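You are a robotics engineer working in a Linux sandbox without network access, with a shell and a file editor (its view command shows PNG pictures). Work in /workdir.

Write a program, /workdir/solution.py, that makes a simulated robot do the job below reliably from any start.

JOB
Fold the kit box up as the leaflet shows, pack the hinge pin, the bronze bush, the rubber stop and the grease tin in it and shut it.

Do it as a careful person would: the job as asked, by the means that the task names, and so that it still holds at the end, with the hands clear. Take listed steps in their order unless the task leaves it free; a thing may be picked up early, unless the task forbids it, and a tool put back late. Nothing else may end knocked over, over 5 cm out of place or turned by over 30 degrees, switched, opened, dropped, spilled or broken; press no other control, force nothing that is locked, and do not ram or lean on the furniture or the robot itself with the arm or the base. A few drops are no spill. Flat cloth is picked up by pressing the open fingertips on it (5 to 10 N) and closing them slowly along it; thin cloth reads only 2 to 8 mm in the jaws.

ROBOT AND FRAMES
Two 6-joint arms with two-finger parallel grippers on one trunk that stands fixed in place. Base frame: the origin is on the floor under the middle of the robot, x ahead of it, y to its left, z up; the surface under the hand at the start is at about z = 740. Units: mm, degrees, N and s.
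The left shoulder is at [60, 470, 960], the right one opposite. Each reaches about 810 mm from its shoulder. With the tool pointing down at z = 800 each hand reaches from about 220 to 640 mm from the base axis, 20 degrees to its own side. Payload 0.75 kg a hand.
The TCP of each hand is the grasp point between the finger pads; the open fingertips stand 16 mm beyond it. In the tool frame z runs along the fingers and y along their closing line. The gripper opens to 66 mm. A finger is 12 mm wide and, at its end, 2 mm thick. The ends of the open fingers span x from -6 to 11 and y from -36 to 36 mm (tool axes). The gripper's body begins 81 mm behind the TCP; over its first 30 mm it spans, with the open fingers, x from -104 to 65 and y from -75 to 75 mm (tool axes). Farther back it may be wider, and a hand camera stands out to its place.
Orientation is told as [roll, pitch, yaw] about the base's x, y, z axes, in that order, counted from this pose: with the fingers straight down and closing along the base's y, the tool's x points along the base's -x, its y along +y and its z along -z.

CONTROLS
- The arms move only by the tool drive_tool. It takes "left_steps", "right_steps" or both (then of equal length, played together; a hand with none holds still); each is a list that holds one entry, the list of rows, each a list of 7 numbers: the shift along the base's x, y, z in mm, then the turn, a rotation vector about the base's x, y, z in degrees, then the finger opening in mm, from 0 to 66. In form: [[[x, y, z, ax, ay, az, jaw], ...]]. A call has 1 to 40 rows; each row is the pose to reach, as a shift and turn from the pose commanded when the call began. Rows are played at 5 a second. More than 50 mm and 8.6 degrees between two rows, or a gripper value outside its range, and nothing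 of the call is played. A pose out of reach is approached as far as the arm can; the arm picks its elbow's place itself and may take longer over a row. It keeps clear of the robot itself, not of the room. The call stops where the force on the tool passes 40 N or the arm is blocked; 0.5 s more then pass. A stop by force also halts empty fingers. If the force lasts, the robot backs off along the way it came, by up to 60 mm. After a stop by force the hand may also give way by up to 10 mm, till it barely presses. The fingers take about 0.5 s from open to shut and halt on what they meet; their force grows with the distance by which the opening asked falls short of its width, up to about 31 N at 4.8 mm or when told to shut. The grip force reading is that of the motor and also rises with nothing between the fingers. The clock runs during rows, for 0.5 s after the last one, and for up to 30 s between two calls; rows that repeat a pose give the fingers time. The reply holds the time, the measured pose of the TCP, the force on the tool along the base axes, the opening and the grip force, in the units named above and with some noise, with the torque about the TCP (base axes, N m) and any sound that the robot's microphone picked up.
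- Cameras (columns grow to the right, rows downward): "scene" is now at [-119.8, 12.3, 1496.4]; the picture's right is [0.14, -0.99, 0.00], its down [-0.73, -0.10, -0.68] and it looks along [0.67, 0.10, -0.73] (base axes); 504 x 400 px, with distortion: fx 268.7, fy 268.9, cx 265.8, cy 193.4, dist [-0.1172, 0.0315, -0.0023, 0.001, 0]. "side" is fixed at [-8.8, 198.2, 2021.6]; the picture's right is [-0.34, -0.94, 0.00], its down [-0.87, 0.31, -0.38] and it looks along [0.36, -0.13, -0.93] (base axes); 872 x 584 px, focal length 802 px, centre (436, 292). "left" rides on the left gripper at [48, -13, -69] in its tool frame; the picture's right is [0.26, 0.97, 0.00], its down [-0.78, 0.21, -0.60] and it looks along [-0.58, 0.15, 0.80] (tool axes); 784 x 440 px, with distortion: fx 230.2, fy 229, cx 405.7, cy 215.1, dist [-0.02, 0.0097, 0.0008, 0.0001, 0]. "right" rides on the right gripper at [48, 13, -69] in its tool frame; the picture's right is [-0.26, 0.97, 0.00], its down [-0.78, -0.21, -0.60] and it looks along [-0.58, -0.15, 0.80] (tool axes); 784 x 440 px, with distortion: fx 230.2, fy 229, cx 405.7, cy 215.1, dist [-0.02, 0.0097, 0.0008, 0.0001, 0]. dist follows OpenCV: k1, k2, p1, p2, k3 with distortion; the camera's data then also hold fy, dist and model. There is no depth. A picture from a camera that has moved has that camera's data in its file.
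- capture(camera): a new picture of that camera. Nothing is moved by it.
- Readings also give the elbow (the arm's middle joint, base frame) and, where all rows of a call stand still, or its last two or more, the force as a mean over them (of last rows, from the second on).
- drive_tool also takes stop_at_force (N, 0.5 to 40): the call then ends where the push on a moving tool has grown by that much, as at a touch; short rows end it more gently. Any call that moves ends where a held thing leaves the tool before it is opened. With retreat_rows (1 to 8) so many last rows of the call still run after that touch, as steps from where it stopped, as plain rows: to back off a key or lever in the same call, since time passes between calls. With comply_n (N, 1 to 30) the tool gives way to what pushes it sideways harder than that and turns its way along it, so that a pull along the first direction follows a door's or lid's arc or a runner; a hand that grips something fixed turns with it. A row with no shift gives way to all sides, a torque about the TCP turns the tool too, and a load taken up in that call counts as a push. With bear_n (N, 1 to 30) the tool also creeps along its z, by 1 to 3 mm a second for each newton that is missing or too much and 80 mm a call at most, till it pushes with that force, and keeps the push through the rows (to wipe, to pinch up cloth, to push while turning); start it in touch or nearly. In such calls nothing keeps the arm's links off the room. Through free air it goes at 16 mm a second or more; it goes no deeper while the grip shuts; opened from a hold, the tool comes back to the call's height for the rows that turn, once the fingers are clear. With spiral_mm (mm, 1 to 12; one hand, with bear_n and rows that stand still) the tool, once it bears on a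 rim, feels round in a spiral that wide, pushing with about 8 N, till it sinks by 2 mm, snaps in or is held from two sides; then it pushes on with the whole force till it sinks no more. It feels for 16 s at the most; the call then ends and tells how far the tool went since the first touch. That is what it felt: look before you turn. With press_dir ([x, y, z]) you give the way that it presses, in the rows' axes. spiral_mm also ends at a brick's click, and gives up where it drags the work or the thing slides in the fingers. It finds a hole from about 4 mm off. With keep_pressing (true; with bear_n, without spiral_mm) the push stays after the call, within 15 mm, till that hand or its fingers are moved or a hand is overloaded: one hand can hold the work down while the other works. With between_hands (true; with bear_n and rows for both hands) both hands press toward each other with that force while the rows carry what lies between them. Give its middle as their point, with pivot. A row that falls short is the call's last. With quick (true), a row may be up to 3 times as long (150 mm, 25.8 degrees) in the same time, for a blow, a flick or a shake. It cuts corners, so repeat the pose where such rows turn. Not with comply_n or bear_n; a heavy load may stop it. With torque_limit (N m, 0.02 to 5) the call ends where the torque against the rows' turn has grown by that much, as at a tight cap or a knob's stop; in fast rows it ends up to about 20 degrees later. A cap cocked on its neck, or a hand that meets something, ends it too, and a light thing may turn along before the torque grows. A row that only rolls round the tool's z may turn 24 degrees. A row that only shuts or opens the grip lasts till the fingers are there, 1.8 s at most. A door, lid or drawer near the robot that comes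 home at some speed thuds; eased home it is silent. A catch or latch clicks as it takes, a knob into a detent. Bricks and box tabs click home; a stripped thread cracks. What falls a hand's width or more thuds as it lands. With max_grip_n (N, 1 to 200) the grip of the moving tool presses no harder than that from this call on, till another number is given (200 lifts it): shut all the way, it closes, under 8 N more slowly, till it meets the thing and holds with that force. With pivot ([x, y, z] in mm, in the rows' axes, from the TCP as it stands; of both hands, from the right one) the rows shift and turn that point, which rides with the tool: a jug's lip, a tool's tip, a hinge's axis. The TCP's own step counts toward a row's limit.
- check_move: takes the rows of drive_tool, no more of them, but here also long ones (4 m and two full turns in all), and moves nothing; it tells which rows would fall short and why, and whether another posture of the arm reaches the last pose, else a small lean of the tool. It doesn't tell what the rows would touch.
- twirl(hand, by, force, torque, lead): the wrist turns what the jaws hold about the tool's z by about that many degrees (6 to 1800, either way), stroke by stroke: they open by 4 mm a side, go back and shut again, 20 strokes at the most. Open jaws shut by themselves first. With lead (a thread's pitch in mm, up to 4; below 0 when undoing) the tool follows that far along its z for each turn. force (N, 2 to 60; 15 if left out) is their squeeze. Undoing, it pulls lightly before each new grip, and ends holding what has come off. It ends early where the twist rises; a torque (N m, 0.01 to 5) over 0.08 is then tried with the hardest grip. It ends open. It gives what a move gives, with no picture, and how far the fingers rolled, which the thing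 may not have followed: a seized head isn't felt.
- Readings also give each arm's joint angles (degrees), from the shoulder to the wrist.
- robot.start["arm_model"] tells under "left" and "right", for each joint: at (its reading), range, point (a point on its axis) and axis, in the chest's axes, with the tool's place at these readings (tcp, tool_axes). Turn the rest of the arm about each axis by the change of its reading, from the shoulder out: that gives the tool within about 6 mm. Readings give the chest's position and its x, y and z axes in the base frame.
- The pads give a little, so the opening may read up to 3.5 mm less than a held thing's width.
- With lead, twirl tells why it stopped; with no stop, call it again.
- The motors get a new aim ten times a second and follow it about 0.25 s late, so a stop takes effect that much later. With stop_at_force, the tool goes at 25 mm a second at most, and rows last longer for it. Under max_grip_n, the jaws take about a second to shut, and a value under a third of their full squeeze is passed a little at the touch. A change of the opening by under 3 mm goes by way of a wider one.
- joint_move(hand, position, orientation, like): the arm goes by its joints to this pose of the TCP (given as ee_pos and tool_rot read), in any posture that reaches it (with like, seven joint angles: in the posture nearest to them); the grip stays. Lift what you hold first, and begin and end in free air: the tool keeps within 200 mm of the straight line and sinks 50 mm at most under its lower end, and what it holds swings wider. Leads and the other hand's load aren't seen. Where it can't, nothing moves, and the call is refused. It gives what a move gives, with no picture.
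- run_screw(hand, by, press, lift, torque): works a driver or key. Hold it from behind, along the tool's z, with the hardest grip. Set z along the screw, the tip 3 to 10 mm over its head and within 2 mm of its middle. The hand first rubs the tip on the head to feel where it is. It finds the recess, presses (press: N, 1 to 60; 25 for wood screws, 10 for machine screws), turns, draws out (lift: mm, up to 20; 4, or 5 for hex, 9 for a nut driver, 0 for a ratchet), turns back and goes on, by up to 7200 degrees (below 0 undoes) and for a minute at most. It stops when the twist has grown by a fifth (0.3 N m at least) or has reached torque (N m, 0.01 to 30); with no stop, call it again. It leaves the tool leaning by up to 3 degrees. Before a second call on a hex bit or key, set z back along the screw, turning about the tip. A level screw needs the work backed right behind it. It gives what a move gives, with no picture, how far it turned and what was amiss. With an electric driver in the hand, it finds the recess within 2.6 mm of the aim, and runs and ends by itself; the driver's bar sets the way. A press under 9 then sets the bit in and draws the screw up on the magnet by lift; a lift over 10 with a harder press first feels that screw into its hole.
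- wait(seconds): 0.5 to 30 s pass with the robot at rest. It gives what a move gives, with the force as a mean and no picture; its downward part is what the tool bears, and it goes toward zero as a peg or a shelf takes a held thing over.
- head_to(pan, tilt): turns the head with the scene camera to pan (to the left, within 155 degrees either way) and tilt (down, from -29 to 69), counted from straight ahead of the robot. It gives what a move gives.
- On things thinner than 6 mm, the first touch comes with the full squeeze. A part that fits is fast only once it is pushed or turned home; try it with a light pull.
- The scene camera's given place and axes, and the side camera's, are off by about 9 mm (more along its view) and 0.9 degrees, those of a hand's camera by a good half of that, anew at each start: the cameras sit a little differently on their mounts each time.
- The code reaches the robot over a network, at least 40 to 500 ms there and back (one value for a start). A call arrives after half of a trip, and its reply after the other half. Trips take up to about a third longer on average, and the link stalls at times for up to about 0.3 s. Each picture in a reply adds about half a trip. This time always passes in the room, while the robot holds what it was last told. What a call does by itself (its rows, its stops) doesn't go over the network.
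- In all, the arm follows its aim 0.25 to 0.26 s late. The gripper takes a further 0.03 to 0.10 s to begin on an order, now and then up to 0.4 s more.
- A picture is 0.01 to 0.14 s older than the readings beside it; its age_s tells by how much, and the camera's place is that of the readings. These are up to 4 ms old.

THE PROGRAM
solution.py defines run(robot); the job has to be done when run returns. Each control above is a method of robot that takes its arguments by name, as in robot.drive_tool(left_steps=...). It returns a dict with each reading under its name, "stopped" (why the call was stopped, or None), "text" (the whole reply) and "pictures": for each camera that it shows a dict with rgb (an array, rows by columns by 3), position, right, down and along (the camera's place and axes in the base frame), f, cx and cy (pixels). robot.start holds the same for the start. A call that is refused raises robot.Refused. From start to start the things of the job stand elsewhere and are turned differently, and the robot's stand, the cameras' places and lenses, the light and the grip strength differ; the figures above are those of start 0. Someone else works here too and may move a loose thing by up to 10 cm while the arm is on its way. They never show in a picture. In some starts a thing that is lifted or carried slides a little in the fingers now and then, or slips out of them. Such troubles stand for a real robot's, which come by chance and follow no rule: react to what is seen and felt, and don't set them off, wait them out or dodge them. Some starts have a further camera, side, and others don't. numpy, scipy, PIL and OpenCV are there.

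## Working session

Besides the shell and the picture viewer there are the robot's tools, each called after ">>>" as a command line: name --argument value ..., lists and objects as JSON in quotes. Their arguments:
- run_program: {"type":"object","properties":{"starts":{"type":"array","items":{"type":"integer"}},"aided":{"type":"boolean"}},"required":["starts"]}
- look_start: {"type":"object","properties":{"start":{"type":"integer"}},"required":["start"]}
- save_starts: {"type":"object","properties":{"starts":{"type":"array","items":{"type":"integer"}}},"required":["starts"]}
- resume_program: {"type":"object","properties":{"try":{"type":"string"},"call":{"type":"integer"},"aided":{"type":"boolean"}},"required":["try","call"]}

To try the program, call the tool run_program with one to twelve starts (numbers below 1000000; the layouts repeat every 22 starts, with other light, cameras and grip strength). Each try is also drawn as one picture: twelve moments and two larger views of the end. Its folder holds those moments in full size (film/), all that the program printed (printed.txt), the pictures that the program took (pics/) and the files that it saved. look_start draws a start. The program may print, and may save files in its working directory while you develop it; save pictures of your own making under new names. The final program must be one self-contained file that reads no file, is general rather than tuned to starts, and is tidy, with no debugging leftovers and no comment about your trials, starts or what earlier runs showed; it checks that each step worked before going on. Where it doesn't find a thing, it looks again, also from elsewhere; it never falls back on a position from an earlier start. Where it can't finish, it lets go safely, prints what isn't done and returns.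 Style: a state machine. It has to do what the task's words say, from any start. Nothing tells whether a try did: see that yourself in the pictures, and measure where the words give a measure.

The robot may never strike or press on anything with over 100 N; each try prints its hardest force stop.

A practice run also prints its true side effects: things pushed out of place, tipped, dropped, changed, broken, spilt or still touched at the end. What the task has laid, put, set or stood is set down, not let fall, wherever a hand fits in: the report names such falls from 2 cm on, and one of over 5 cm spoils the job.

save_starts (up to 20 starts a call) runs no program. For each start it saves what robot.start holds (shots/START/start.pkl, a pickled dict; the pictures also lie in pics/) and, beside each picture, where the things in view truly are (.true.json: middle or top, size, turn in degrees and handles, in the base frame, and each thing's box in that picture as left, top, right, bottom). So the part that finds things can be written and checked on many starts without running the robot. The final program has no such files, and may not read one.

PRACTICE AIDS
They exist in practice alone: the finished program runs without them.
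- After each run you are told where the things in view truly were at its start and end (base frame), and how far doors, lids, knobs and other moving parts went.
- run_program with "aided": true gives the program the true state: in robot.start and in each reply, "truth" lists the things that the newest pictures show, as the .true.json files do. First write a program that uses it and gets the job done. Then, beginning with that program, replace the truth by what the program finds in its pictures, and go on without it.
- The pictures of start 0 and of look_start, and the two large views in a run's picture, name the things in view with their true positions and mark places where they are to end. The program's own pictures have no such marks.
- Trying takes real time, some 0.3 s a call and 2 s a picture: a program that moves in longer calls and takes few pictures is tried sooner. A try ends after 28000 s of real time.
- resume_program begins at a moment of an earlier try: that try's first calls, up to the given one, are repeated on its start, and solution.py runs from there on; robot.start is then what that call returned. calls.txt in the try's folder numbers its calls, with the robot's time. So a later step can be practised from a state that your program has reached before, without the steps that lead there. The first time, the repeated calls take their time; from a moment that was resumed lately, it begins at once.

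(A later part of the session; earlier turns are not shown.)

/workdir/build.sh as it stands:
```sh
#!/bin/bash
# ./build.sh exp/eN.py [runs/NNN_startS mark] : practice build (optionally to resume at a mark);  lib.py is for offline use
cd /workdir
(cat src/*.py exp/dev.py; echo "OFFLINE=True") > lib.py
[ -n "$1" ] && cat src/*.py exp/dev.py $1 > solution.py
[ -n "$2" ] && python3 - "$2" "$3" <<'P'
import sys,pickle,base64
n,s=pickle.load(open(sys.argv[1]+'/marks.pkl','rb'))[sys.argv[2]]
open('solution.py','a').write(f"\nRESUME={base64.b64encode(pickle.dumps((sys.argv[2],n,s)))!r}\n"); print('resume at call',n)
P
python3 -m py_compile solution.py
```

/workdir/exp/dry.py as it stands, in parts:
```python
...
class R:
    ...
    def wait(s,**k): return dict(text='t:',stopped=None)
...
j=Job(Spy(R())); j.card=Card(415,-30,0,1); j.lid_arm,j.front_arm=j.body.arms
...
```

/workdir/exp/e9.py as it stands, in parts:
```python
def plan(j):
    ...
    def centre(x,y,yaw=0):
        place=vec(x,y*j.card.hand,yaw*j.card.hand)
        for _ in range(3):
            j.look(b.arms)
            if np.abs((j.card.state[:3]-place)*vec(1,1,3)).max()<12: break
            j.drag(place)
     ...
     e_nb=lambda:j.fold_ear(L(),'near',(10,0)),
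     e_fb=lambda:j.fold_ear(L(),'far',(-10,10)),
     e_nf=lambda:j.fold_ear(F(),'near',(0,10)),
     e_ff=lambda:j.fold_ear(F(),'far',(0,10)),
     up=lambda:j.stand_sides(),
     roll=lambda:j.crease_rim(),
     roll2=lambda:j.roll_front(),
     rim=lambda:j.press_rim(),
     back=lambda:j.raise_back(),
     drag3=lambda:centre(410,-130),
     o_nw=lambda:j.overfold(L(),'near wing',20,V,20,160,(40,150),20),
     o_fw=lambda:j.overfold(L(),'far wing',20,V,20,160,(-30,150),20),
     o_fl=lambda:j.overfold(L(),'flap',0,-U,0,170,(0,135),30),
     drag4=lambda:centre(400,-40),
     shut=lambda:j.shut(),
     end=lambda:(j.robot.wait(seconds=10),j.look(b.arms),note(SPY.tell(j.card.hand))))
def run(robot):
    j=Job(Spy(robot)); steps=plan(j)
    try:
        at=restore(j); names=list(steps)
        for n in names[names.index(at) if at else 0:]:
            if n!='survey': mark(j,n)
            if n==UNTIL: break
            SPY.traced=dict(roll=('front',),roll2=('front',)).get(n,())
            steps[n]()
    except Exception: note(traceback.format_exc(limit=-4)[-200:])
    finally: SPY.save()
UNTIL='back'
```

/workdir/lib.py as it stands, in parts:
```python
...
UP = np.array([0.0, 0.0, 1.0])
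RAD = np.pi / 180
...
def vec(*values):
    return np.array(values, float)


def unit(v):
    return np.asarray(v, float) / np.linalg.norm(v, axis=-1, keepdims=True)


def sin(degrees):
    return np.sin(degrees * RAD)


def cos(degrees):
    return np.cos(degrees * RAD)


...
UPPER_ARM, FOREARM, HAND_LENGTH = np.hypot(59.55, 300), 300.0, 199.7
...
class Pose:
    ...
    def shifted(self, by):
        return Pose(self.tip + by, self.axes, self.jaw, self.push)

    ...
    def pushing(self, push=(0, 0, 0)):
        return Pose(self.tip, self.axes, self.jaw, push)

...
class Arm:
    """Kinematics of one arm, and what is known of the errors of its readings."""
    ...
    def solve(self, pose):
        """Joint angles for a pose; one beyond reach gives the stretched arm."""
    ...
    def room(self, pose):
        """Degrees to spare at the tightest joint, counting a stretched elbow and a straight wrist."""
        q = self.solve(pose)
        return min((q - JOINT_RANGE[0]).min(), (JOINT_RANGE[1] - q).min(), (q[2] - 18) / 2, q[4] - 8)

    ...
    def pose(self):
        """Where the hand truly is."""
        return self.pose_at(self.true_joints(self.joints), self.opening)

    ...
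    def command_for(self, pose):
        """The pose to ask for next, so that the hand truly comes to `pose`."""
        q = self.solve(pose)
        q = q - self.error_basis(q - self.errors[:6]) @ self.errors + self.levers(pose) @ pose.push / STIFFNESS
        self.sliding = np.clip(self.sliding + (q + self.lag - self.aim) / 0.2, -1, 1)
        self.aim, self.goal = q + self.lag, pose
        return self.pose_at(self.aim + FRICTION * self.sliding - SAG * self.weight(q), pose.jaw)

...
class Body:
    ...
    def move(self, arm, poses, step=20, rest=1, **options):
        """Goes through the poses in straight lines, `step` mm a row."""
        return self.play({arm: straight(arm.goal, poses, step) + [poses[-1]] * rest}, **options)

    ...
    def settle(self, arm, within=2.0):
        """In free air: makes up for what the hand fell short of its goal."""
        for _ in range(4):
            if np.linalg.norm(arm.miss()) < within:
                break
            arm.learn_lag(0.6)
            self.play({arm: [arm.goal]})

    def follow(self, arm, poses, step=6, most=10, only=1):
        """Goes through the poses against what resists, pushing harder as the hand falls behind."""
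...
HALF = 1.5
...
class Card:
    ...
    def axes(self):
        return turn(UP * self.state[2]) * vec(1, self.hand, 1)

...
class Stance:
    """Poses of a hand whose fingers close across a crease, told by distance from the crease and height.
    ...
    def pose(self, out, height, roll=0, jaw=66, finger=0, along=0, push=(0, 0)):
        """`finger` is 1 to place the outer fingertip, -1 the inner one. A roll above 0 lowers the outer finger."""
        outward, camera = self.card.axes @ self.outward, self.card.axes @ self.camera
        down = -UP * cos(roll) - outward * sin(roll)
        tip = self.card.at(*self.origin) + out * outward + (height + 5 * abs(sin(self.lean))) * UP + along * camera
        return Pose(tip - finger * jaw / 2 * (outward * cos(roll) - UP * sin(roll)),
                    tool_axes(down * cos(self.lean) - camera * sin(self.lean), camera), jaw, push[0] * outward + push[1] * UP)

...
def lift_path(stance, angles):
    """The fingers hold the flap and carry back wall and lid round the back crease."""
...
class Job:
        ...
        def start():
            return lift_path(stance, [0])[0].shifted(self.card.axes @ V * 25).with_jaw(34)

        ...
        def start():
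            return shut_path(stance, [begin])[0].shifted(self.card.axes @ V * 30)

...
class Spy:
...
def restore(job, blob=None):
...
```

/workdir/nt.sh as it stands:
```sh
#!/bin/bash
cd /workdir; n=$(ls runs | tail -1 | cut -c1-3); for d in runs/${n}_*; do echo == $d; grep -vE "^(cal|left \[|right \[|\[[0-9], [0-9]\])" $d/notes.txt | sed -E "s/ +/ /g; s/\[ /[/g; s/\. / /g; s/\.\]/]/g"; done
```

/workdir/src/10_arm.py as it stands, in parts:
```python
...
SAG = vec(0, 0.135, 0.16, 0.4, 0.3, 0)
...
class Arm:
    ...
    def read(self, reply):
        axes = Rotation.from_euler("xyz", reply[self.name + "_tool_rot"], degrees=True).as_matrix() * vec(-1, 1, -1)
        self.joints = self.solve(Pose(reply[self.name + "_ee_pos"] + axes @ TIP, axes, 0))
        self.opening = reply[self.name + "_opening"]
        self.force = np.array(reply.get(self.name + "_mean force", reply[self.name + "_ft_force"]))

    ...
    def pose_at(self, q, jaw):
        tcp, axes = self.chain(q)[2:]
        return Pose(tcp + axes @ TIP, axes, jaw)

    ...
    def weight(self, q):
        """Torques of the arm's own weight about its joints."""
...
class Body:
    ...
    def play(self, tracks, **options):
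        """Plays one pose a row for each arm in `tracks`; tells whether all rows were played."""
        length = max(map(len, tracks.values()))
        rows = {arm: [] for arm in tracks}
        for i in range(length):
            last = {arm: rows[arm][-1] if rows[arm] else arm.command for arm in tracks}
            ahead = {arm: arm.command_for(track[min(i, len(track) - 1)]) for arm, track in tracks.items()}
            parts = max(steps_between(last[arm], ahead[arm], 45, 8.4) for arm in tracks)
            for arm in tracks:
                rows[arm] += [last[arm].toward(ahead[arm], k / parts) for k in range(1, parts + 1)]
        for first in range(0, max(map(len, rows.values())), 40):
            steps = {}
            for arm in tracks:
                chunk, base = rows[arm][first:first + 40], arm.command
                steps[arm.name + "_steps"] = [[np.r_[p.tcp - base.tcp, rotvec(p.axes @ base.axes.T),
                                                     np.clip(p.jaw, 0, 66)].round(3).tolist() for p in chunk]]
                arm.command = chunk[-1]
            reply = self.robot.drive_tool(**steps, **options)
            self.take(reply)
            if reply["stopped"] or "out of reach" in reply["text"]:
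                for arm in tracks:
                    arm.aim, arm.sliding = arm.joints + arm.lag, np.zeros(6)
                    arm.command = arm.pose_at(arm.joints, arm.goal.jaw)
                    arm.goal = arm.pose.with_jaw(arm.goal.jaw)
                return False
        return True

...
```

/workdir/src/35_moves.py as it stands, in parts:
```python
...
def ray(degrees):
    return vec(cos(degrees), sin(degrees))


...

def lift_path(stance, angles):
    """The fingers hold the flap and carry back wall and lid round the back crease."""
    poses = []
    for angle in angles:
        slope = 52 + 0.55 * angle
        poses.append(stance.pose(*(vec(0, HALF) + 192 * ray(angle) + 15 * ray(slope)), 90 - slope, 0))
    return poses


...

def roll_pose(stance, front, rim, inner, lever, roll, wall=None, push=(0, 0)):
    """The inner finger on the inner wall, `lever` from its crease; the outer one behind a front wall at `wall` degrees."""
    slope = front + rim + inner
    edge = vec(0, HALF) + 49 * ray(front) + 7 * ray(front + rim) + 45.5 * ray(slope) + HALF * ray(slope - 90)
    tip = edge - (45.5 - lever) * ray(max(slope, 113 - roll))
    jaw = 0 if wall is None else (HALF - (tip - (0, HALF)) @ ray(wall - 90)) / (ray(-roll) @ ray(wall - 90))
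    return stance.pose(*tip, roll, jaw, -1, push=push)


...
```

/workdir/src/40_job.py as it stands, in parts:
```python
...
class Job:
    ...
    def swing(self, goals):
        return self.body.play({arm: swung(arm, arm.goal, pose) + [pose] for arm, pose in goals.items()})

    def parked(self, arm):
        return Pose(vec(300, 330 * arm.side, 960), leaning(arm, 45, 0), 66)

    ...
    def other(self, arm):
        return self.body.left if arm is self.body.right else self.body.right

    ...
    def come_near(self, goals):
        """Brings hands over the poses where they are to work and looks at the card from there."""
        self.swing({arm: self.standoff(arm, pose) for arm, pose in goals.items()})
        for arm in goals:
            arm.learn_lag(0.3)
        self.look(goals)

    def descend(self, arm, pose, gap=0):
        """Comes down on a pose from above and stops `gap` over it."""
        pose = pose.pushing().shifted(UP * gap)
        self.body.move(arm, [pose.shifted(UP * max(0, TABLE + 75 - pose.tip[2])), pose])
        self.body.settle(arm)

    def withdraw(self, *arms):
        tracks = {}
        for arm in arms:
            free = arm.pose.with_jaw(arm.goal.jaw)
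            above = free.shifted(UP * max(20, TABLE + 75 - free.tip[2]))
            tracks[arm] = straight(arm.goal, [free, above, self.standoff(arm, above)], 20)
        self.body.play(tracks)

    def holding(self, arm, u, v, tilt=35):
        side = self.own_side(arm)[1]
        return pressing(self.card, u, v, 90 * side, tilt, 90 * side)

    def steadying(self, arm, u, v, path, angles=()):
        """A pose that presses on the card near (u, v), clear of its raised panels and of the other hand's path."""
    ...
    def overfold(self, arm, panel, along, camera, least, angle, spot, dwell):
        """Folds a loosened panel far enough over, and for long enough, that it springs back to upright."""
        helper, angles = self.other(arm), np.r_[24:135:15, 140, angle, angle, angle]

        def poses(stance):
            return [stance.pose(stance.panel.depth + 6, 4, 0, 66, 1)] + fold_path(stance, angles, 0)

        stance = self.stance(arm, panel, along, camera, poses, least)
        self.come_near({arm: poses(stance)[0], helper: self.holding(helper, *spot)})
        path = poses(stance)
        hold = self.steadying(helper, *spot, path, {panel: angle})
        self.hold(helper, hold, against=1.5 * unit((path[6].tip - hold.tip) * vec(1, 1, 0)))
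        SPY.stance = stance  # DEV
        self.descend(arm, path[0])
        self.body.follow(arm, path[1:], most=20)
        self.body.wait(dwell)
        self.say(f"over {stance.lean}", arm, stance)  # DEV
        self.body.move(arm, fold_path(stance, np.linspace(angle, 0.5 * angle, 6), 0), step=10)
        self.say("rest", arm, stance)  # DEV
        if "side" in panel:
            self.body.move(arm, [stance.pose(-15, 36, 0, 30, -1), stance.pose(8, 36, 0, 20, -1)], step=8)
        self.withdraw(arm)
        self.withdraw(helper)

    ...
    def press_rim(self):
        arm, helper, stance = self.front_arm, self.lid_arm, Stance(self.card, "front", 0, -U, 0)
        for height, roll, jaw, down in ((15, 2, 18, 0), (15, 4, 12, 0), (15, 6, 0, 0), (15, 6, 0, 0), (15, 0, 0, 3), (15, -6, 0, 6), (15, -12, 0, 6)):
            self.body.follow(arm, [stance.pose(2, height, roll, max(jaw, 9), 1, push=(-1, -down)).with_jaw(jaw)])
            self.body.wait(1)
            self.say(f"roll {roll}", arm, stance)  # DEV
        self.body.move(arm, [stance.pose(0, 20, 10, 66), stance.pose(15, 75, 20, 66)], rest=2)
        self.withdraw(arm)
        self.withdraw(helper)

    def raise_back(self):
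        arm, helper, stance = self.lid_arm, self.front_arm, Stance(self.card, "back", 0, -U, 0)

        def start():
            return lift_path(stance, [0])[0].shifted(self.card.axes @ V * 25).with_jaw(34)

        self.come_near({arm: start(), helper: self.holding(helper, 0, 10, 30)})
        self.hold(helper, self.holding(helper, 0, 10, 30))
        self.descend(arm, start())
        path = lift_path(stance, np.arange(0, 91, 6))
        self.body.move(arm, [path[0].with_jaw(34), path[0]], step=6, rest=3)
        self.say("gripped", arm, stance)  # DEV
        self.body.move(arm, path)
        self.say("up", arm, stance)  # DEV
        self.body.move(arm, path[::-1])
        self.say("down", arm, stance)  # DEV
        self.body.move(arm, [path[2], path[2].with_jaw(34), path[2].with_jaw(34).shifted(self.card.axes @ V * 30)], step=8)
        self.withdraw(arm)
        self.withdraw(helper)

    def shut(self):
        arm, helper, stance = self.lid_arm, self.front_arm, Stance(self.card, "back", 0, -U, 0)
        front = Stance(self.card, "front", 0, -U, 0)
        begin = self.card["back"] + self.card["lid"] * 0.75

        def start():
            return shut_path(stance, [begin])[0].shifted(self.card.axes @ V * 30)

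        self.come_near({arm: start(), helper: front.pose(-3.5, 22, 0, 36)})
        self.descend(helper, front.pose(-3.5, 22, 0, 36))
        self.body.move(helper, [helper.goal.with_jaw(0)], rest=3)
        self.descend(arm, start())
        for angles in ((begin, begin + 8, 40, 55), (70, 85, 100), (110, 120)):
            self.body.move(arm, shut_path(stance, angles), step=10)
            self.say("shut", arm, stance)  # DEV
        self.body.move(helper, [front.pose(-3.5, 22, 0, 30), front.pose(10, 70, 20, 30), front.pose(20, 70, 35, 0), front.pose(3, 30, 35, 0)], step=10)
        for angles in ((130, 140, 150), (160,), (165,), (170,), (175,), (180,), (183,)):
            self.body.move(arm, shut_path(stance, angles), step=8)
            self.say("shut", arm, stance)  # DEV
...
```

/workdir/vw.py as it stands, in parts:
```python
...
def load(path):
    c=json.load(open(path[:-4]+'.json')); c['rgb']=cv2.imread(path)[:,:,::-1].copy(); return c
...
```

```bash
cd /workdir && python3 - <<'E'
s=open('src/10_arm.py').read()
s=s.replace("arm.command = arm.pose_at(arm.joints, arm.goal.jaw)","arm.command = arm.pose_at(arm.joints - SAG * arm.weight(arm.joints), arm.goal.jaw)")
open('src/10_arm.py','w').write(s)
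s=open('src/40_job.py').read()
s=s.replace("((15, 2, 18, 0), (15, 4, 12, 0), (15, 6, 0, 0), (15, 6, 0, 0), (15, 0, 0, 3), (15, -6, 0, 6), (15, -12, 0, 6))","((11, 0, 26, 2), (10, 4, 18, 2), (10, 8, 0, 2), (10, 12, 0, 2), (10, 0, 0, 3), (10, -6, 0, 6), (10, -12, 0, 6))")
open('src/40_job.py','w').write(s)
E
./build.sh exp/e9.py runs/039_start10 roll2
```

```text
resume at call 364
```

>>> resume_program --try "039_start10" --call 364 --aided true

```text
start 10: the program ran to its end; ended at 710 s after 29 calls; force stops 0; side effects: none; picture: runs/042_start10/film.png
truly, at the start (base frame, mm): kit box middle [398.0, -78.0, 741.0], turned -6.0 degrees; hinge pin middle [347.0, -432.0, 750.0], turned -134.0 degrees; kit box inside top [398.0, -76.0, 743.0], turned -6.0 degrees; bronze bush middle [675.0, -194.0, 750.0], turned -173.0 degrees; rubber stop middle [344.0, 301.0, 750.0], turned -116.0 degrees; grease tin middle [472.0, 345.0, 750.0], turned 21.0 degrees; kit box left lid wing middle [314.0, 132.0, 741.0], turned to 0.0 degrees (shut 90.0, open 0.0); kit box lid middle [419.0, 118.0, 741.0], turned to 0.0 degrees (shut 90.0, open 0.0); kit box left back ear middle [293.0, 34.0, 741.0], turned to 0.0 degrees (shut 90.0, open 0.0); kit box back wall middle [409.0, 23.0, 741.0], turned to -0.0 degrees (shut 90.0, open 0.0); kit box lid flap middle [428.0, 209.0, 741.0], turned to 0.0 degrees (shut 90.0, open 0.0); kit box left front ear middle [272.0, -168.0, 741.0], turned to -0.0 degrees (shut 90.0, open 0.0); kit box front wall middle [388.0, -179.0, 741.0], turned to -0.0 degrees (shut 90.0, open 0.0); kit box wall top middle [385.0, -206.0, 741.0], turned to -0.0 degrees (shut 90.0, open 0.0); kit box left side middle [283.0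, -66.0, 741.0], turned to 0.0 degrees (shut 90.0, open 0.0); kit box inner wall middle [382.0, -234.0, 741.0], turned to -0.0 degrees (shut 90.0, open 0.0)
truly, at the end (base frame, mm): kit box middle [420.0, -23.0, 741.0], turned 0.0 degrees; hinge pin middle [347.0, -432.0, 750.0], turned -134.0 degrees; kit box inside top [420.0, -21.0, 743.0], turned 0.0 degrees; bronze bush middle [675.0, -194.0, 750.0], turned -173.0 degrees; rubber stop middle [341.0, 305.0, 750.0], turned -125.0 degrees; grease tin middle [472.0, 345.0, 750.0], turned 21.0 degrees; kit box wall top middle [421.0, -96.0, 791.0], turned to 79.3 degrees (shut 90.0, open 0.0); kit box front wall middle [421.0, -100.0, 766.0], turned to 89.5 degrees (shut 90.0, open 0.0); kit box inner wall middle [421.0, -93.0, 768.0], turned to 99.8 degrees (shut 90.0, open 0.0); kit box right back ear middle [484.0, 54.0, 766.0], turned to 84.1 degrees (shut 90.0, open 0.0); kit box left front ear middle [358.0, -97.0, 766.0], turned to 89.6 degrees (shut 90.0, open 0.0); kit box right front ear middle [483.0, -96.0, 766.0], turned to 89.6 degrees (shut 90.0, open 0.0); kit box back wall middle [419.0, 78.0, 742.0], turned to 0.0 degrees (shut 90.0, open 0.0); kit box left back ear middle [355.0, 52.0, 766.0], turned to 86.3 degrees (shut 90.0, open 0.0); kit box right side middle [512.0, -22.0, 766.0], turned to 89.6 degrees (shut 90.0, open 0.0); kit box lid middle [418.0, 174.0, 742.0], turned to -0.0 degrees (shut 90.0, open 0.0)
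truly, parts that move: kit box left lid wing turns from 90 (shut) to 0 (open) degrees: 0 at the start, 0 to 0 on the way, 0 at the end; kit box lid turns from 90 (shut) to 0 (open) degrees: 0 at the start, -0.1 to 0 on the way, -0 at the end; kit box left back ear turns from 90 (shut) to 0 (open) degrees: 0 at the start, 0 to 86.7 on the way, 86.3 at the end; kit box back wall turns from 90 (shut) to 0 (open) degrees: -0 at the start, -0.3 to 0.2 on the way, 0 at the end; kit box lid flap turns from 90 (shut) to 0 (open) degrees: 0 at the start, 0 to 0 on the way, 0 at the end; kit box left front ear turns from 90 (shut) to 0 (open) degrees: -0 at the start, -0 to 90 on the way, 89.6 at the end; kit box front wall turns from 90 (shut) to 0 (open) degrees: -0 at the start, -0 to 90.5 on the way, 89.5 at the end; kit box wall top turns from 90 (shut) to 0 (open) degrees: -0 at the start, -0 to 97.1 on the way, 79.3 at the end
```

```bash
cd /workdir && ./nt.sh | tail -n +8
```

```text
  [-0 31 3] j34 m[3 -1 2] p[-0 2 -7] #371 box 419,-30,1 front=88 inner=39 rim=70
  [-1 27 5] j33 m[5 -3 2] p[-0 2 -6] #372 box 419,-30,1 fs=88 front=90 inner=43 rim=82
  [-1 24 4] j33 m[4 -3 -3] p[-0 2 -2] #373 box 419,-30,1 inner=45 rim=87
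 !call 374: stopped in row 2 (right hand): the held thing left the tool; the commanded pose is now the measured one
  [-1 19 2] j28 m[2 -3 -4] p[-0 2 -2] #375 box 420,-30,1 ffe=91 inner=52 rim=96
== rim @375 t=680.9 #375 box 420,-30,1 fbe=84 ffe=91 fs=90 front=90 inner=52 nbe=87 nfe=90 ns=90 rim=96
 !call 376: stopped in row 1 (right hand): the held thing left the tool; the commanded pose is now the measured one
roll 0 [-27 12 3] j27 m[3 -3 -1] #378 box 419,-30,1 inner=57 rim=97
roll 4 [-24 13 3] j22 m[3 -6 -2] #380 box 419,-28,1 front=89 inner=64 rim=95
roll 8 [-17 15 3] j16 m[3 -7 -3] #382 box 418,-29,1 inner=91 rim=78
roll 12 [-15 15 4] j14 m[3 -6 -3] #384 box 418,-29,1 inner=102 rim=72
roll 0 [-13 12 3] j12 m[3 -4 -2] #386 box 419,-30,1 
roll -6 [-12 11 3] j12 m[3 -4 -2] #388 box 419,-29,1 front=90 inner=108 rim=69
 !call 390: heard: click, click
roll -12 [-14 9 2] j12 m[2 -6 -1] #390 box 421,-25,1 inner=101 rim=79
== back @393 t=709.4 #393 box 420,-23,0 fbe=84 ffe=90 fs=90 front=90 inner=100 nbe=86 nfe=90 rim=79
```

```bash
cd /workdir && python3 - <<'E'
s=open('src/40_job.py').read()
k=s.index('    def raise_back')
s=s[:k]+'''    def wall_grip(self, jaw):
        return Stance(self.card, "front", 0, -U, 0).pose(-3.5, 20, 0, jaw)

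    def slide(self, place):
        """Slides the box over the table by its front wall."""
        arm = self.front_arm
        self.come_near({arm: self.wall_grip(36)})
        self.descend(arm, self.wall_grip(36))
        self.body.move(arm, [self.wall_grip(0)], rest=3)
        self.card.state[:3] = place
        self.body.move(arm, [self.wall_grip(0)], step=10)
        self.body.move(arm, [self.wall_grip(36)], rest=2)
        self.withdraw(arm)

'''+s[k:]
open('src/40_job.py','w').write(s)
s=open('exp/e9.py').read()
s=s.replace("back=lambda:j.raise_back()","back=lambda:(j.slide(vec(400,-10*j.card.hand,0)),j.raise_back())").replace("drag3=lambda:centre(410,-130)","drag3=lambda:j.slide(vec(410,-130*j.card.hand,0))").replace("drag4=lambda:centre(400,-40)","drag4=lambda:j.slide(vec(400,-40*j.card.hand,0))").replace("UNTIL='back'","UNTIL=None")
open('exp/e9.py','w').write(s)
E
./build.sh exp/e9.py runs/042_start10 back; python3 exp/dry.py exp/e9.py back o_nw o_fw o_fl shut
```

```text
resume at call 393
drag  room 26 plinth 111 table 60 card 57 hands 146
drag1  room 26 plinth 170 table 60 card 50 hands 141
back gripped room 4 plinth 154 table 44 card 14 hands 83
drag3  room 24 plinth 154 table 100 card 48 hands 334
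o_nw over 20.0 room 9 plinth 54 table 60 card 2 l[-91, 217, 7] hands 24
o_fw over 20.0 room 15 plinth 128 table 40 card 2 l[91, 217, 7] hands 19
o_fl over 0.0 room 21 plinth 170 table 26 card 19 hands 32
drag4  room 28 plinth 160 table 100 card 48 hands 122
shut shut room 11 plinth 160 table 34 card 26 hands 15
```

>>> resume_program --try "042_start10" --call 393 --aided true

```text
start 10: the program ran to its end; ended at 747 s after 23 calls; force stops 0; side effects: kit box is still touched; kit box flap is still touched; picture: runs/043_start10/film.png
truly, at the start (base frame, mm): kit box middle [398.0, -78.0, 741.0], turned -6.0 degrees; hinge pin middle [347.0, -432.0, 750.0], turned -134.0 degrees; kit box inside top [398.0, -76.0, 743.0], turned -6.0 degrees; bronze bush middle [675.0, -194.0, 750.0], turned -173.0 degrees; rubber stop middle [344.0, 301.0, 750.0], turned -116.0 degrees; grease tin middle [472.0, 345.0, 750.0], turned 21.0 degrees; kit box left lid wing middle [314.0, 132.0, 741.0], turned to 0.0 degrees (shut 90.0, open 0.0); kit box lid middle [419.0, 118.0, 741.0], turned to 0.0 degrees (shut 90.0, open 0.0); kit box left back ear middle [293.0, 34.0, 741.0], turned to 0.0 degrees (shut 90.0, open 0.0); kit box back wall middle [409.0, 23.0, 741.0], turned to -0.0 degrees (shut 90.0, open 0.0); kit box lid flap middle [428.0, 209.0, 741.0], turned to 0.0 degrees (shut 90.0, open 0.0); kit box left front ear middle [272.0, -168.0, 741.0], turned to -0.0 degrees (shut 90.0, open 0.0); kit box front wall middle [388.0, -179.0, 741.0], turned to -0.0 degrees (shut 90.0, open 0.0); kit box wall top middle [385.0, -206.0, 741.0], turned to -0.0 degrees (shut 90.0, open 0.0); kit box left side middle [283.0, -66.0, 741.0], turned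 to 0.0 degrees (shut 90.0, open 0.0); kit box inner wall middle [382.0, -234.0, 741.0], turned to -0.0 degrees (shut 90.0, open 0.0)
truly, at the end (base frame, mm): kit box middle [409.0, -17.0, 741.0], turned -4.0 degrees; hinge pin middle [347.0, -432.0, 750.0], turned -134.0 degrees; kit box inside top [409.0, -15.0, 743.0], turned -4.0 degrees; bronze bush middle [675.0, -194.0, 750.0], turned -173.0 degrees; rubber stop middle [333.0, 313.0, 750.0], turned -137.0 degrees; grease tin middle [472.0, 345.0, 750.0], turned 21.0 degrees; kit box lid flap middle [414.0, 57.0, 935.0], turned to -3.6 degrees (shut 90.0, open 0.0); kit box inner wall middle [404.0, -86.0, 768.0], turned to 99.3 degrees (shut 90.0, open 0.0); kit box front wall middle [403.0, -93.0, 766.0], turned to 89.5 degrees (shut 90.0, open 0.0); kit box wall top middle [404.0, -90.0, 791.0], turned to 79.7 degrees (shut 90.0, open 0.0); kit box right side middle [500.0, -23.0, 766.0], turned to 89.5 degrees (shut 90.0, open 0.0); kit box right front ear middle [466.0, -94.0, 766.0], turned to 89.6 degrees (shut 90.0, open 0.0); kit box back wall middle [415.0, 77.0, 759.0], turned to 45.2 degrees (shut 90.0, open 0.0); kit box right back ear middle [478.0, 53.0, 766.0], turned to 86.2 degrees (shut 90.0, open 0.0); kit box left side middle [317.0, -10.0, 766.0], turned to 90.0 degrees (shut 90.0, open 0.0); kit box left front ear middle [341.0, -86.0, 766.0], turned to 89.6 degrees (shut 90.0, open 0.0)
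truly, parts that move: kit box left lid wing turns from 90 (shut) to 0 (open) degrees: 0 at the start, 0 to 0 on the way, 0 at the end; kit box lid turns from 90 (shut) to 0 (open) degrees: 0 at the start, -0.1 to 0.6 on the way, 0.6 at the end; kit box left back ear turns from 90 (shut) to 0 (open) degrees: 0 at the start, 0 to 86.7 on the way, 86.2 at the end; kit box back wall turns from 90 (shut) to 0 (open) degrees: -0 at the start, -0.3 to 45.2 on the way, 45.2 at the end; kit box lid flap turns from 90 (shut) to 0 (open) degrees: 0 at the start, -3.6 to 49 on the way, -3.6 at the end; kit box left front ear turns from 90 (shut) to 0 (open) degrees: -0 at the start, -0 to 90 on the way, 89.6 at the end; kit box front wall turns from 90 (shut) to 0 (open) degrees: -0 at the start, -0 to 90.5 on the way, 89.5 at the end; kit box wall top turns from 90 (shut) to 0 (open) degrees: -0 at the start, -0 to 97.1 on the way, 79.7 at the end
```

```bash
cd /workdir && ./nt.sh
```

```text
== runs/043_start10
== back @393 t=0 #393 box 420,-23,0 fbe=84 ffe=90 fs=90 front=90 inner=100 nbe=86 nfe=90 rim=79
gripped [204 17 -3] j2 m[-3 -4 -3] #415 box 405,-15,0 flap=49 ns=90
 !call 416: left hand out of reach, approached as far as the arm can: row 31 (row 31: the arm is stretched; short by 12.0 mm and 2.0 degrees)
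f reach' in r['text']): raise RuntimeError('stop')
 ^^^^^^^^^^^^^^^^^^^^^^^^^^
RuntimeError: stop
```

```bash
cd /workdir && python3 -c "
from lib import *
np.set_printoptions(precision=1)
st=pickle.load(open('shots/13/start.pkl','rb')); A=Arm('left',st)
C=pickle.load(open('runs/043_start10/calls.pkl','rb'))
import base64
class R: start=st; Refused=Exception
j=Job(Spy(R())); n,s=pickle.load(open('runs/043_start10/marks.pkl','rb'))['back']; restore(j,base64.b64encode(pickle.dumps(('b',n,s))))
j.card.state[:3]=405,-15,0; S=Stance(j.card,'back',0,-U,0); A=j.body.left
print(A.errors)
for p in lift_path(S,np.arange(60,91,6)):
    c=A.command_for(p); print(A.room(p),A.solve(p),A.solve(c),np.linalg.norm(c.tcp-HAND_LENGTH*c.axes[:,2]-A.shoulder))
"
```

```text
[ 1.1  0.8 -0.2 -4.6  0.3  1.5  0.   0.  -0.   0.1  0.2  0.   0.  -0.1  0.2 -0.1  0.2  0. ]
32.834712279103115 [39.9 21.7 83.7  4.  71.5 38.8] [38.9 19.8 82.5  8.7 70.9 37.4] 492.52869889546855
29.00713062637226 [42.8 25.2 76.   1.3 77.6 42.6] [41.8 24.6 74.8  5.9 77.1 41.2] 515.0028700475632
24.598982233718075 [45.5 29.7 67.2 -1.1 84.2 45.7] [44.5 29.1 66.   3.4 83.7 44.3] 538.0084036002102
19.33493059197582 [48.  35.4 56.7 -3.3 91.6 48.1] [47.  34.8 55.5  1.2 91.1 46.7] 561.2841594954
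12.454639788378572 [ 50.4  42.9  42.9  -5.3 100.4  49.7] [ 49.3  42.3  41.7  -0.8 100.1  48.3] 584.5385562976538
-3.3863647284801743 [ 52.5  59.6  11.2  -7.9 118.1  49.3] [ 51.4  57.8  12.3  -3.4 116.8  47.4] 605.8248000924128
```

View /workdir/runs/043_start10/film.png

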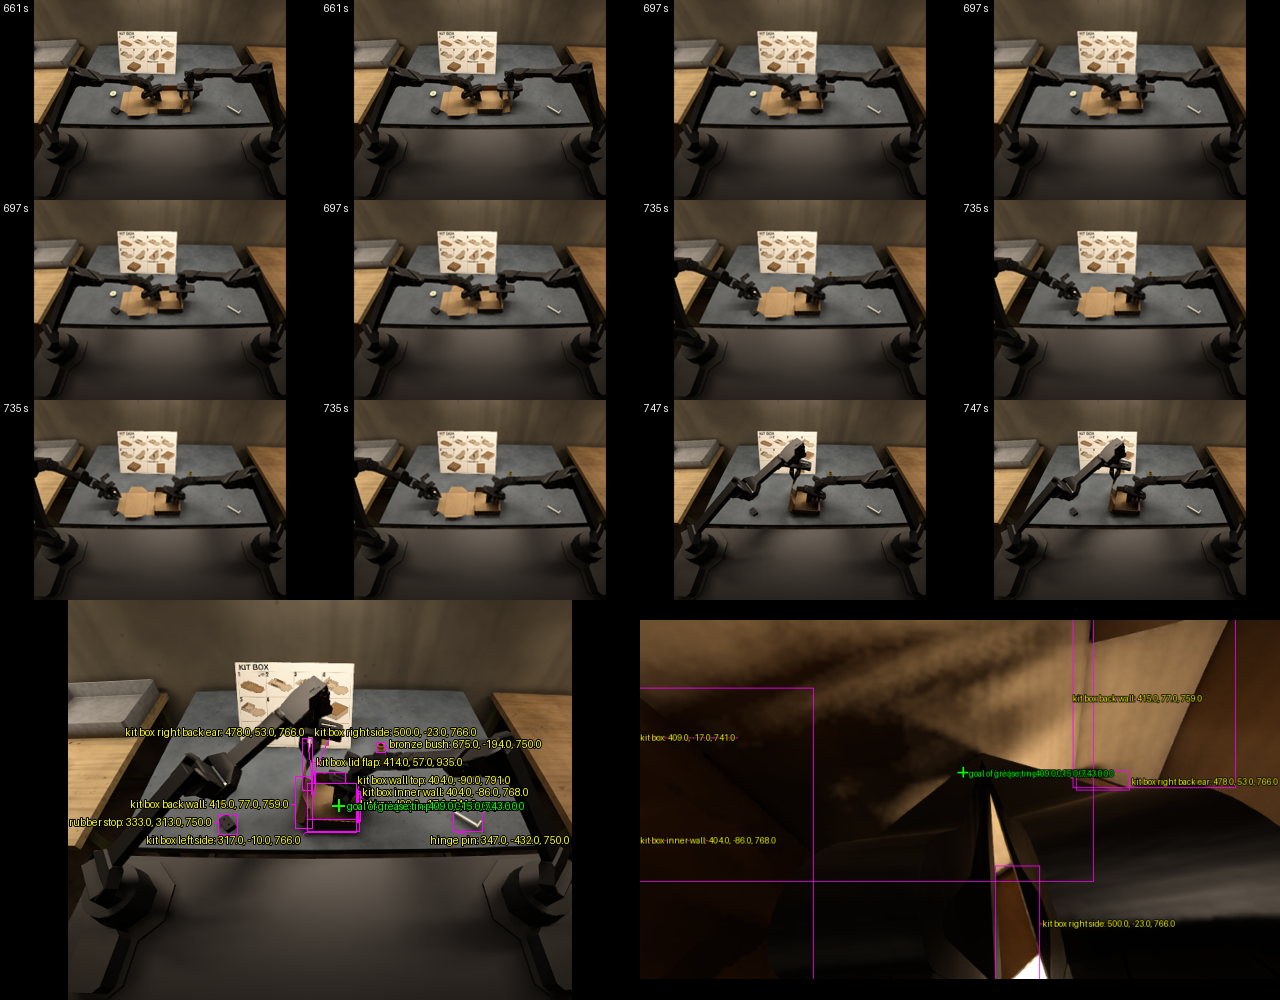

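```bash
cd /workdir && python3 - <<'E'
s=open('src/35_moves.py').read()
i=s.index('def lift_path'); k=s.index('def roll_pose')
s=s[:i]+'''def lid_pose(stance, back, lid, lever, roll):
    """The shut fingers under the lid, `lever` from its crease, or as far under its end as their backs allow."""
    slope = back + lid
    end = vec(0, HALF) + 49 * ray(back) + 143 * ray(slope) + 2 * ray(slope - 90)
    return stance.pose(*(end - (143 - lever) * ray(max(slope, 113 - roll))), roll, 0, push=1.5 * ray(slope + 90))


def lift_path(stance, flap):
    """The shut fingers get under the flap's edge, carry it up and go on along the lid till the back wall stands."""
    poses = [stance.pose(192 + 40 * cos(flap) + ahead, 3, 40, 0) for ahead in (12, -3)]
    for back, lid, roll in ((2, 2, 42), (7, 6, 55), (14, 10, 70), (25, 10, 75)):
        edge = vec(0, HALF) + 49 * ray(back) + 143 * ray(back + lid) + 40 * ray(back + lid + flap + 3)
        poses.append(stance.pose(*(edge - 22 * ray(max(back + lid + flap, 113 - roll))), roll, 0, push=(-1, 1)))
    return poses + [lid_pose(stance, back, 9, lever, 75) for back, lever in ((30, 140), (38, 110), (50, 90), (65, 85), (78, 85), (90, 85))]


def shut_path(stance, angles):
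    """The outer finger keeps the back wall up while the hand rolls, so that the inner one folds the lid down."""
    poses = []
    for angle in angles:
        start = vec(0, HALF) + 49 * ray(90) + 2 * ray(angle) - (2, 36)
        along = start @ ray(90 + angle)
        span = start + (np.sqrt(along ** 2 - start @ start + 66 ** 2) - along) * ray(90 + angle)
        poses.append(stance.pose(2, 36, np.arctan2(span[1], -span[0]) / RAD, 66, 1, push=(0, -3 * sin(angle))))
    return poses


'''+s[k:]
open('src/35_moves.py','w').write(s)
s=open('src/40_job.py').read()
s=s.replace('''        self.come_near({arm: poses(stance)[0], helper: self.holding(helper, *spot)})
        path = poses(stance)
        hold = self.steadying(helper, *spot, path, {panel: angle})
        self.hold(helper, hold, against=1.5 * unit((path[6].tip - hold.tip) * vec(1, 1, 0)))
''','''        self.come_near({helper: self.holding(helper, *spot)})
        path = poses(stance)
        hold = self.steadying(helper, *spot, path, {panel: angle})
        self.hold(helper, hold, against=1.5 * unit((path[6].tip - hold.tip) * vec(1, 1, 0)))
        self.come_near({arm: path[0]})
        path = poses(stance)
''')
s=s.replace("helper, angles = self.other(arm), np.r_[24:135:15, 140, angle, angle, angle]","helper, angles = self.other(arm), np.r_[24:angle - 5:14.5, angle, angle, angle]")
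s=s.replace('''step=8)
        self.withdraw(arm)
        self.withdraw(helper)

    def fold_ear''','''step=8)
        self.withdraw(arm)
        if "side" not in panel:
            self.swing({arm: self.parked(arm)})
        self.withdraw(helper)

    def fold_ear''')
i=s.index('    def raise_back')
s=s[:i]+'''    def raise_back(self):
        arm, helper, stance = self.lid_arm, self.front_arm, Stance(self.card, "back", 0, -U, 0)
        self.come_near({arm: lift_path(stance, 20)[0], helper: self.holding(helper, 0, 20, 35)})
        self.hold(helper, self.holding(helper, 0, 20, 35))
        path = lift_path(stance, self.card["flap"])
        self.descend(arm, path[0])
        SPY.stance = stance  # DEV
        self.body.follow(arm, path[1:] + path[-1:], step=10, most=3)
        self.look([])
        self.body.wait(10)
        self.say("up", arm, stance)  # DEV
        self.body.move(arm, [lid_pose(stance, back, 3, 110, 75) for back in (70, 50, 35)] + [stance.pose(230, 130, 60, 0)])
        self.swing({arm: self.parked(arm)})
        self.withdraw(helper)

    def shut(self):
        arm, helper, stance = self.lid_arm, self.front_arm, Stance(self.card, "back", 0, -U, 0)
        front = Stance(self.card, "front", 0, -U, 0)
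        self.come_near({helper: self.wall_grip(36)})
        self.descend(helper, self.wall_grip(36))
        self.body.move(helper, [self.wall_grip(0).pushing(-8 * UP)], rest=3)
        back = self.card["back"]
        path = [lid_pose(stance, back, 0, 125, np.interp(back, (5, 25), (45, 75)))] + [
            lid_pose(stance, angle, 5, lever, 75) for angle, lever in ((30, 125), (45, 95), (60, 70), (75, 60), (88, 55)) if angle > back]
        start = path[0].shifted(self.card.axes @ V * 45)
        self.swing({arm: start.shifted(UP * 60 + self.card.axes @ V * 20)})
        SPY.stance = stance  # DEV
        self.body.move(arm, [start])
        self.body.settle(arm)
        self.body.follow(arm, path + shut_path(stance, (15, 30, 40, 50)), step=10, most=3)
        self.body.move(helper, [self.wall_grip(36), front.pose(5, 60, 20, 36), front.pose(25, 60, 40, 0), front.pose(3, 30, 40, 0)], step=10)
        self.body.follow(arm, shut_path(stance, (60, 68, 74, 80, 85, 90, 92)), only=UP)
        self.look([])
        self.body.wait(30)
        self.say("held", arm, stance)  # DEV
        self.withdraw(arm)
        self.withdraw(helper)
'''
open('src/40_job.py','w').write(s)
s=open('exp/e9.py').read()
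s=s.replace("back=lambda:(j.slide(vec(400,-10*j.card.hand,0)),j.raise_back())","back=lambda:(j.slide(vec(410,-130*j.card.hand,0)),j.raise_back())").replace("     drag3=lambda:j.slide(vec(410,-130*j.card.hand,0)),\n","").replace("roll2=('front',))","roll2=('front',),back=('back',),shut=('back',))")
open('exp/e9.py','w').write(s)
E
./build.sh exp/e9.py runs/042_start10 back; python3 exp/dry.py exp/e9.py back o_nw o_fw o_fl shut
```

```text
resume at call 393
drag  room 26 plinth 111 table 60 card 57 hands 146
drag1  room 26 plinth 170 table 60 card 50 hands 141
back up room 25 plinth 85 table 29 card 5 r[0, 20, 4] hands 40
o_nw over 20.0 room 9 plinth 54 table 60 card 2 l[-91, 217, 7] hands 24
o_fw over 20.0 room 15 plinth 89 table 40 card 2 l[91, 217, 7] hands 19
o_fl over 0.0 room 21 plinth 89 table 26 card 19 hands 32
drag4  room 28 plinth 160 table 100 card 48 hands 308
shut held room 21 plinth 98 table 15 card -1 l[0, 69, 67] hands 44/workdir/lib.py:280: RuntimeWarning: divide by zero encountered in scalar divide
  extra *= min(1, most / np.linalg.norm(extra))
```

```bash
cd /workdir && sed -i 's/self.holding(helper, 0, 20, 35)/self.holding(helper, 0, 12, 26)/g' src/40_job.py && sed -i 's|extra \*= min(1, most / np.linalg.norm(extra))|extra *= most / max(most, np.linalg.norm(extra))|' src/10_arm.py && ./build.sh exp/e9.py runs/042_start10 back
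```

```text
resume at call 393
```

>>> resume_program --try "042_start10" --call 393 --aided true

```text
start 10: the program ran to its end; ended at 1075 s after 182 calls; force stops 0; side effects: kit box lid is still touched; picture: runs/044_start10/film.png
truly, at the start (base frame, mm): kit box middle [398.0, -78.0, 741.0], turned -6.0 degrees; hinge pin middle [347.0, -432.0, 750.0], turned -134.0 degrees; kit box inside top [398.0, -76.0, 743.0], turned -6.0 degrees; bronze bush middle [675.0, -194.0, 750.0], turned -173.0 degrees; rubber stop middle [344.0, 301.0, 750.0], turned -116.0 degrees; grease tin middle [472.0, 345.0, 750.0], turned 21.0 degrees; kit box left lid wing middle [314.0, 132.0, 741.0], turned to 0.0 degrees (shut 90.0, open 0.0); kit box lid middle [419.0, 118.0, 741.0], turned to 0.0 degrees (shut 90.0, open 0.0); kit box left back ear middle [293.0, 34.0, 741.0], turned to 0.0 degrees (shut 90.0, open 0.0); kit box back wall middle [409.0, 23.0, 741.0], turned to -0.0 degrees (shut 90.0, open 0.0); kit box lid flap middle [428.0, 209.0, 741.0], turned to 0.0 degrees (shut 90.0, open 0.0); kit box left front ear middle [272.0, -168.0, 741.0], turned to -0.0 degrees (shut 90.0, open 0.0); kit box front wall middle [388.0, -179.0, 741.0], turned to -0.0 degrees (shut 90.0, open 0.0); kit box wall top middle [385.0, -206.0, 741.0], turned to -0.0 degrees (shut 90.0, open 0.0); kit box left side middle [283.0, -66.0, 741.0], turned to 0.0 degrees (shut 90.0, open 0.0); kit box inner wall middle [382.0, -234.0, 741.0], turned to -0.0 degrees (shut 90.0, open 0.0)
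truly, at the end (base frame, mm): kit box middle [435.0, -49.0, 741.0], turned -6.0 degrees; hinge pin middle [347.0, -432.0, 750.0], turned -134.0 degrees; kit box inside top [435.0, -47.0, 743.0], turned -6.0 degrees; bronze bush middle [675.0, -194.0, 750.0], turned -173.0 degrees; rubber stop middle [340.0, 306.0, 750.0], turned -125.0 degrees; grease tin middle [472.0, 345.0, 750.0], turned 21.0 degrees; kit box lid middle [443.0, 33.0, 814.0], turned to 108.6 degrees (shut 90.0, open 0.0); kit box lid flap middle [438.0, -22.0, 857.0], turned to 103.4 degrees (shut 90.0, open 0.0); kit box right lid wing middle [523.0, 8.0, 806.0], turned to 106.6 degrees (shut 90.0, open 0.0); kit box back wall middle [445.0, 51.0, 749.0], turned to 17.1 degrees (shut 90.0, open 0.0); kit box wall top middle [428.0, -122.0, 791.0], turned to 76.4 degrees (shut 90.0, open 0.0); kit box front wall middle [427.0, -125.0, 766.0], turned to 89.6 degrees (shut 90.0, open 0.0); kit box left lid wing middle [360.0, 25.0, 806.0], turned to 105.4 degrees (shut 90.0, open 0.0); kit box inner wall middle [428.0, -118.0, 768.0], turned to 102.5 degrees (shut 90.0, open 0.0); kit box right back ear middle [517.0, -7.0, 766.0], turned to 147.4 degrees (shut 90.0, open 0.0); kit box left back ear middle [362.0, 9.0, 766.0], turned to 149.1 degrees (shut 90.0, open 0.0)
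truly, parts that move: kit box left lid wing turns from 90 (shut) to 0 (open) degrees: 0 at the start, 0 to 158.4 on the way, 105.4 at the end; kit box lid turns from 90 (shut) to 0 (open) degrees: 0 at the start, 0 to 131.4 on the way, 108.6 at the end; kit box left back ear turns from 90 (shut) to 0 (open) degrees: 0 at the start, 0 to 166.5 on the way, 149.1 at the end; kit box back wall turns from 90 (shut) to 0 (open) degrees: -0 at the start, -0 to 37.5 on the way, 17.1 at the end; kit box lid flap turns from 90 (shut) to 0 (open) degrees: 0 at the start, 0 to 172 on the way, 103.4 at the end; kit box left front ear turns from 90 (shut) to 0 (open) degrees: -0 at the start, -0 to -0 on the way, -0 at the end; kit box front wall turns from 90 (shut) to 0 (open) degrees: -0 at the start, -0 to 90.3 on the way, 89.6 at the end; kit box wall top turns from 90 (shut) to 0 (open) degrees: -0 at the start, -0 to 80.6 on the way, 76.4 at the end
```

```bash
cd /workdir && ./nt.sh
```

```text
== runs/044_start10
== back @393 t=0 #393 box 420,-23,0 fbe=84 fs=90 fw=29 front=90 inner=100 nbe=86 ns=90 rim=79
  [228 5 -1] j0 m[-1 -2 -2] p[0 0 0] #414 box 412,-131,0 ffe=90 flap=20
  [225 9 -3] j0 m[-3 -5 2] p[1 -2 -1] #415 box 412,-131,-1 flap=27
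  [206 45 -3] j0 m[-3 2 -0] p[1 -3 -1] #416 box 413,-132,-1 back=3 flap=46
  [183 84 -1] j0 m[-1 6 2] p[-2 -0 1] #417 box 413,-132,-1 back=14 flap=27
  [161 117 -4] j0 m[-4 9 3] p[-2 1 2] #418 box 413,-132,-1 back=25 lid=13
  [150 113 -9] j0 m[-9 3 -0] p[-2 1 2] #419 box 413,-132,-1 flap=23 lid=15
  [108 108 -3] j0 m[-3 7 3] p[-2 1 2] #420 box 413,-132,-1 back=17 lid=40
  [74 111 -8] j0 m[-8 6 5] p[-2 1 2] #421 box 413,-132,-1 back=22 lid=50
  [40 118 -8] j0 m[-8 6 9] p[-2 1 1] #422 box 413,-133,-1 back=26 lid=65
  [10 122 -8] j0 m[-8 7 12] p[-2 1 1] #423 box 413,-133,-1 back=35 lid=73
  [-17 121 -10] j0 m[-10 6 13] p[-2 1 1] #424 box 413,-133,-1 back=38 lid=84
  [-18 121 -10] j0 m[-10 7 13] p[-1 1 1] #425 box 413,-133,-1 
up [-17 121 -9] j0 m[-10 8 13] #428 box 413,-133,-1 
== o_nw @431 t=776.1 #431 box 413,-133,-1 back=17 fbe=85 fs=90 fw=29 front=90 inner=99 lid=46 nbe=86 ns=90 rim=80
over 20.0 [-96 12 0] j66 m[-2 0 -0] #458 box 410,-119,-2 TILT 33 back=14 lid=19 nw=158
rest [-59 27 2] j66 m[-1 -2 -2] #459 box 410,-119,-2 TILT 33 nw=95
== o_fw @462 t=836.9 #462 box 412,-132,-1 back=12 fbe=84 fs=89 fw=28 flap=22 lid=27 nbe=86 ns=90 nw=95 rim=80
over 20.0 [-96 12 3] j66 m[2 -2 0] #492 box 412,-124,0 TILT 25 fw=161 lid=13
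rest [-70 36 -5] j66 m[12 7 -8] #493 box 412,-124,0 TILT 25 fw=99
== o_fl @496 t=900.1 #496 box 412,-132,0 back=12 fbe=84 fs=89 fw=96 flap=22 lid=21 nbe=86 ns=90 nw=95 rim=80
over 0.0 [-95 9 -0] j66 m[-0 1 -0] #525 box 412,-131,0 TILT 12 flap=172 lid=0
rest [-79 23 7] j66 m[6 17 5] #526 box 412,-131,0 TILT 12 flap=110
== drag4 @529 t=971.7 #529 box 412,-132,0 back=13 fbe=84 fs=89 fw=96 front=90 inner=99 lid=9 nbe=86 ns=90 rim=80
== shut @537 t=985.2 #537 box 403,-45,0 back=13 fbe=84 fs=89 flap=104 front=90 inner=99 nbe=86 ns=90 nw=95 rim=80
  [181 21 6] j0 m[6 -4 6] p[0 -0 1] #550 box 403,-43,0 
  [144 88 -5] j0 m[-5 2 7] p[2 -3 2] #551 box 403,-43,0 back=18 lid=21
  [97 97 -3] j0 m[-3 -0 10] p[-1 0 3] #552 box 403,-43,0 back=24 lid=34
  [58 92 -4] j0 m[-4 -2 14] p[-1 0 3] #553 box 403,-43,0 back=28 lid=52
  [28 92 -6] j0 m[-6 -3 16] p[-1 0 3] #554 box 403,-43,0 back=32 lid=71
  [8 91 -11] j0 m[-11 -7 15] p[-1 0 2] #555 box 407,-47,-1 back=36 fbe=102 lid=79 nbe=103
  [13 37 -16] j62 m[-17 -11 0] p[-1 2 1] #556 box 410,-51,-1 back=2 fbe=154 fw=112 lid=128 nw=110
  [9 40 -18] j63 m[-18 -8 -3] p[-2 1 0] #557 box 410,-52,-1 back=8 fbe=157
  [9 40 -18] j64 m[-18 -8 -3] p[-3 1 -1] #558 box 410,-52,-1 nbe=157 nw=112
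  [11 40 -20] j64 m[-19 -9 -3] p[-3 1 -2] #559 box 410,-52,-2 back=5 fbe=154 fw=113 nbe=155
  [7 38 -22] j65 m[-21 -6 -2] p[0 0 -3] #561 box 412,-56,-2 TILT 4 back=14 fbe=159 nbe=160 nw=114
  [4 40 -23] j65 m[-22 -3 -4] p[0 0 -4] #562 box 412,-56,-2 TILT 4 back=20 fbe=163 fw=115 nbe=164
  [2 41 -23] j65 m[-23 -1 -5] p[0 0 -7] #563 box 412,-55,-2 TILT 3 back=24 fbe=166 nbe=166
  [-0 42 -24] j65 m[-23 1 -7] p[0 0 -10] #564 box 411,-54,-3 TILT 1 back=26 fbe=167 nw=116
  [-3 43 -24] j65 m[-23 4 -8] p[0 0 -13] #565 box 411,-53,-3 back=30 fbe=170 fw=118
  [-4 44 -24] j66 m[-23 5 -9] p[0 0 -13] #566 box 411,-53,-3 back=34 nw=119
  [-3 45 -24] j66 m[-23 5 -11] p[0 0 -13] #567 box 411,-52,-3 fw=120
held [-57 60 -14] j66 m[-25 2 -8] #570 box 412,-51,-4 fw=138 inner=102 lid=131 nw=138 rim=76
== end @572 t=1063.3 #572 box 435,-47,-6 back=17 fbe=149 fw=107 flap=103 front=90 inner=102 lid=110 nbe=151 nw=105 rim=76
#575 box 435,-48,-6 back=17 fbe=147 fw=107 flap=103 front=90 inner=102 lid=109 nbe=149 nw=105 rim=76
```

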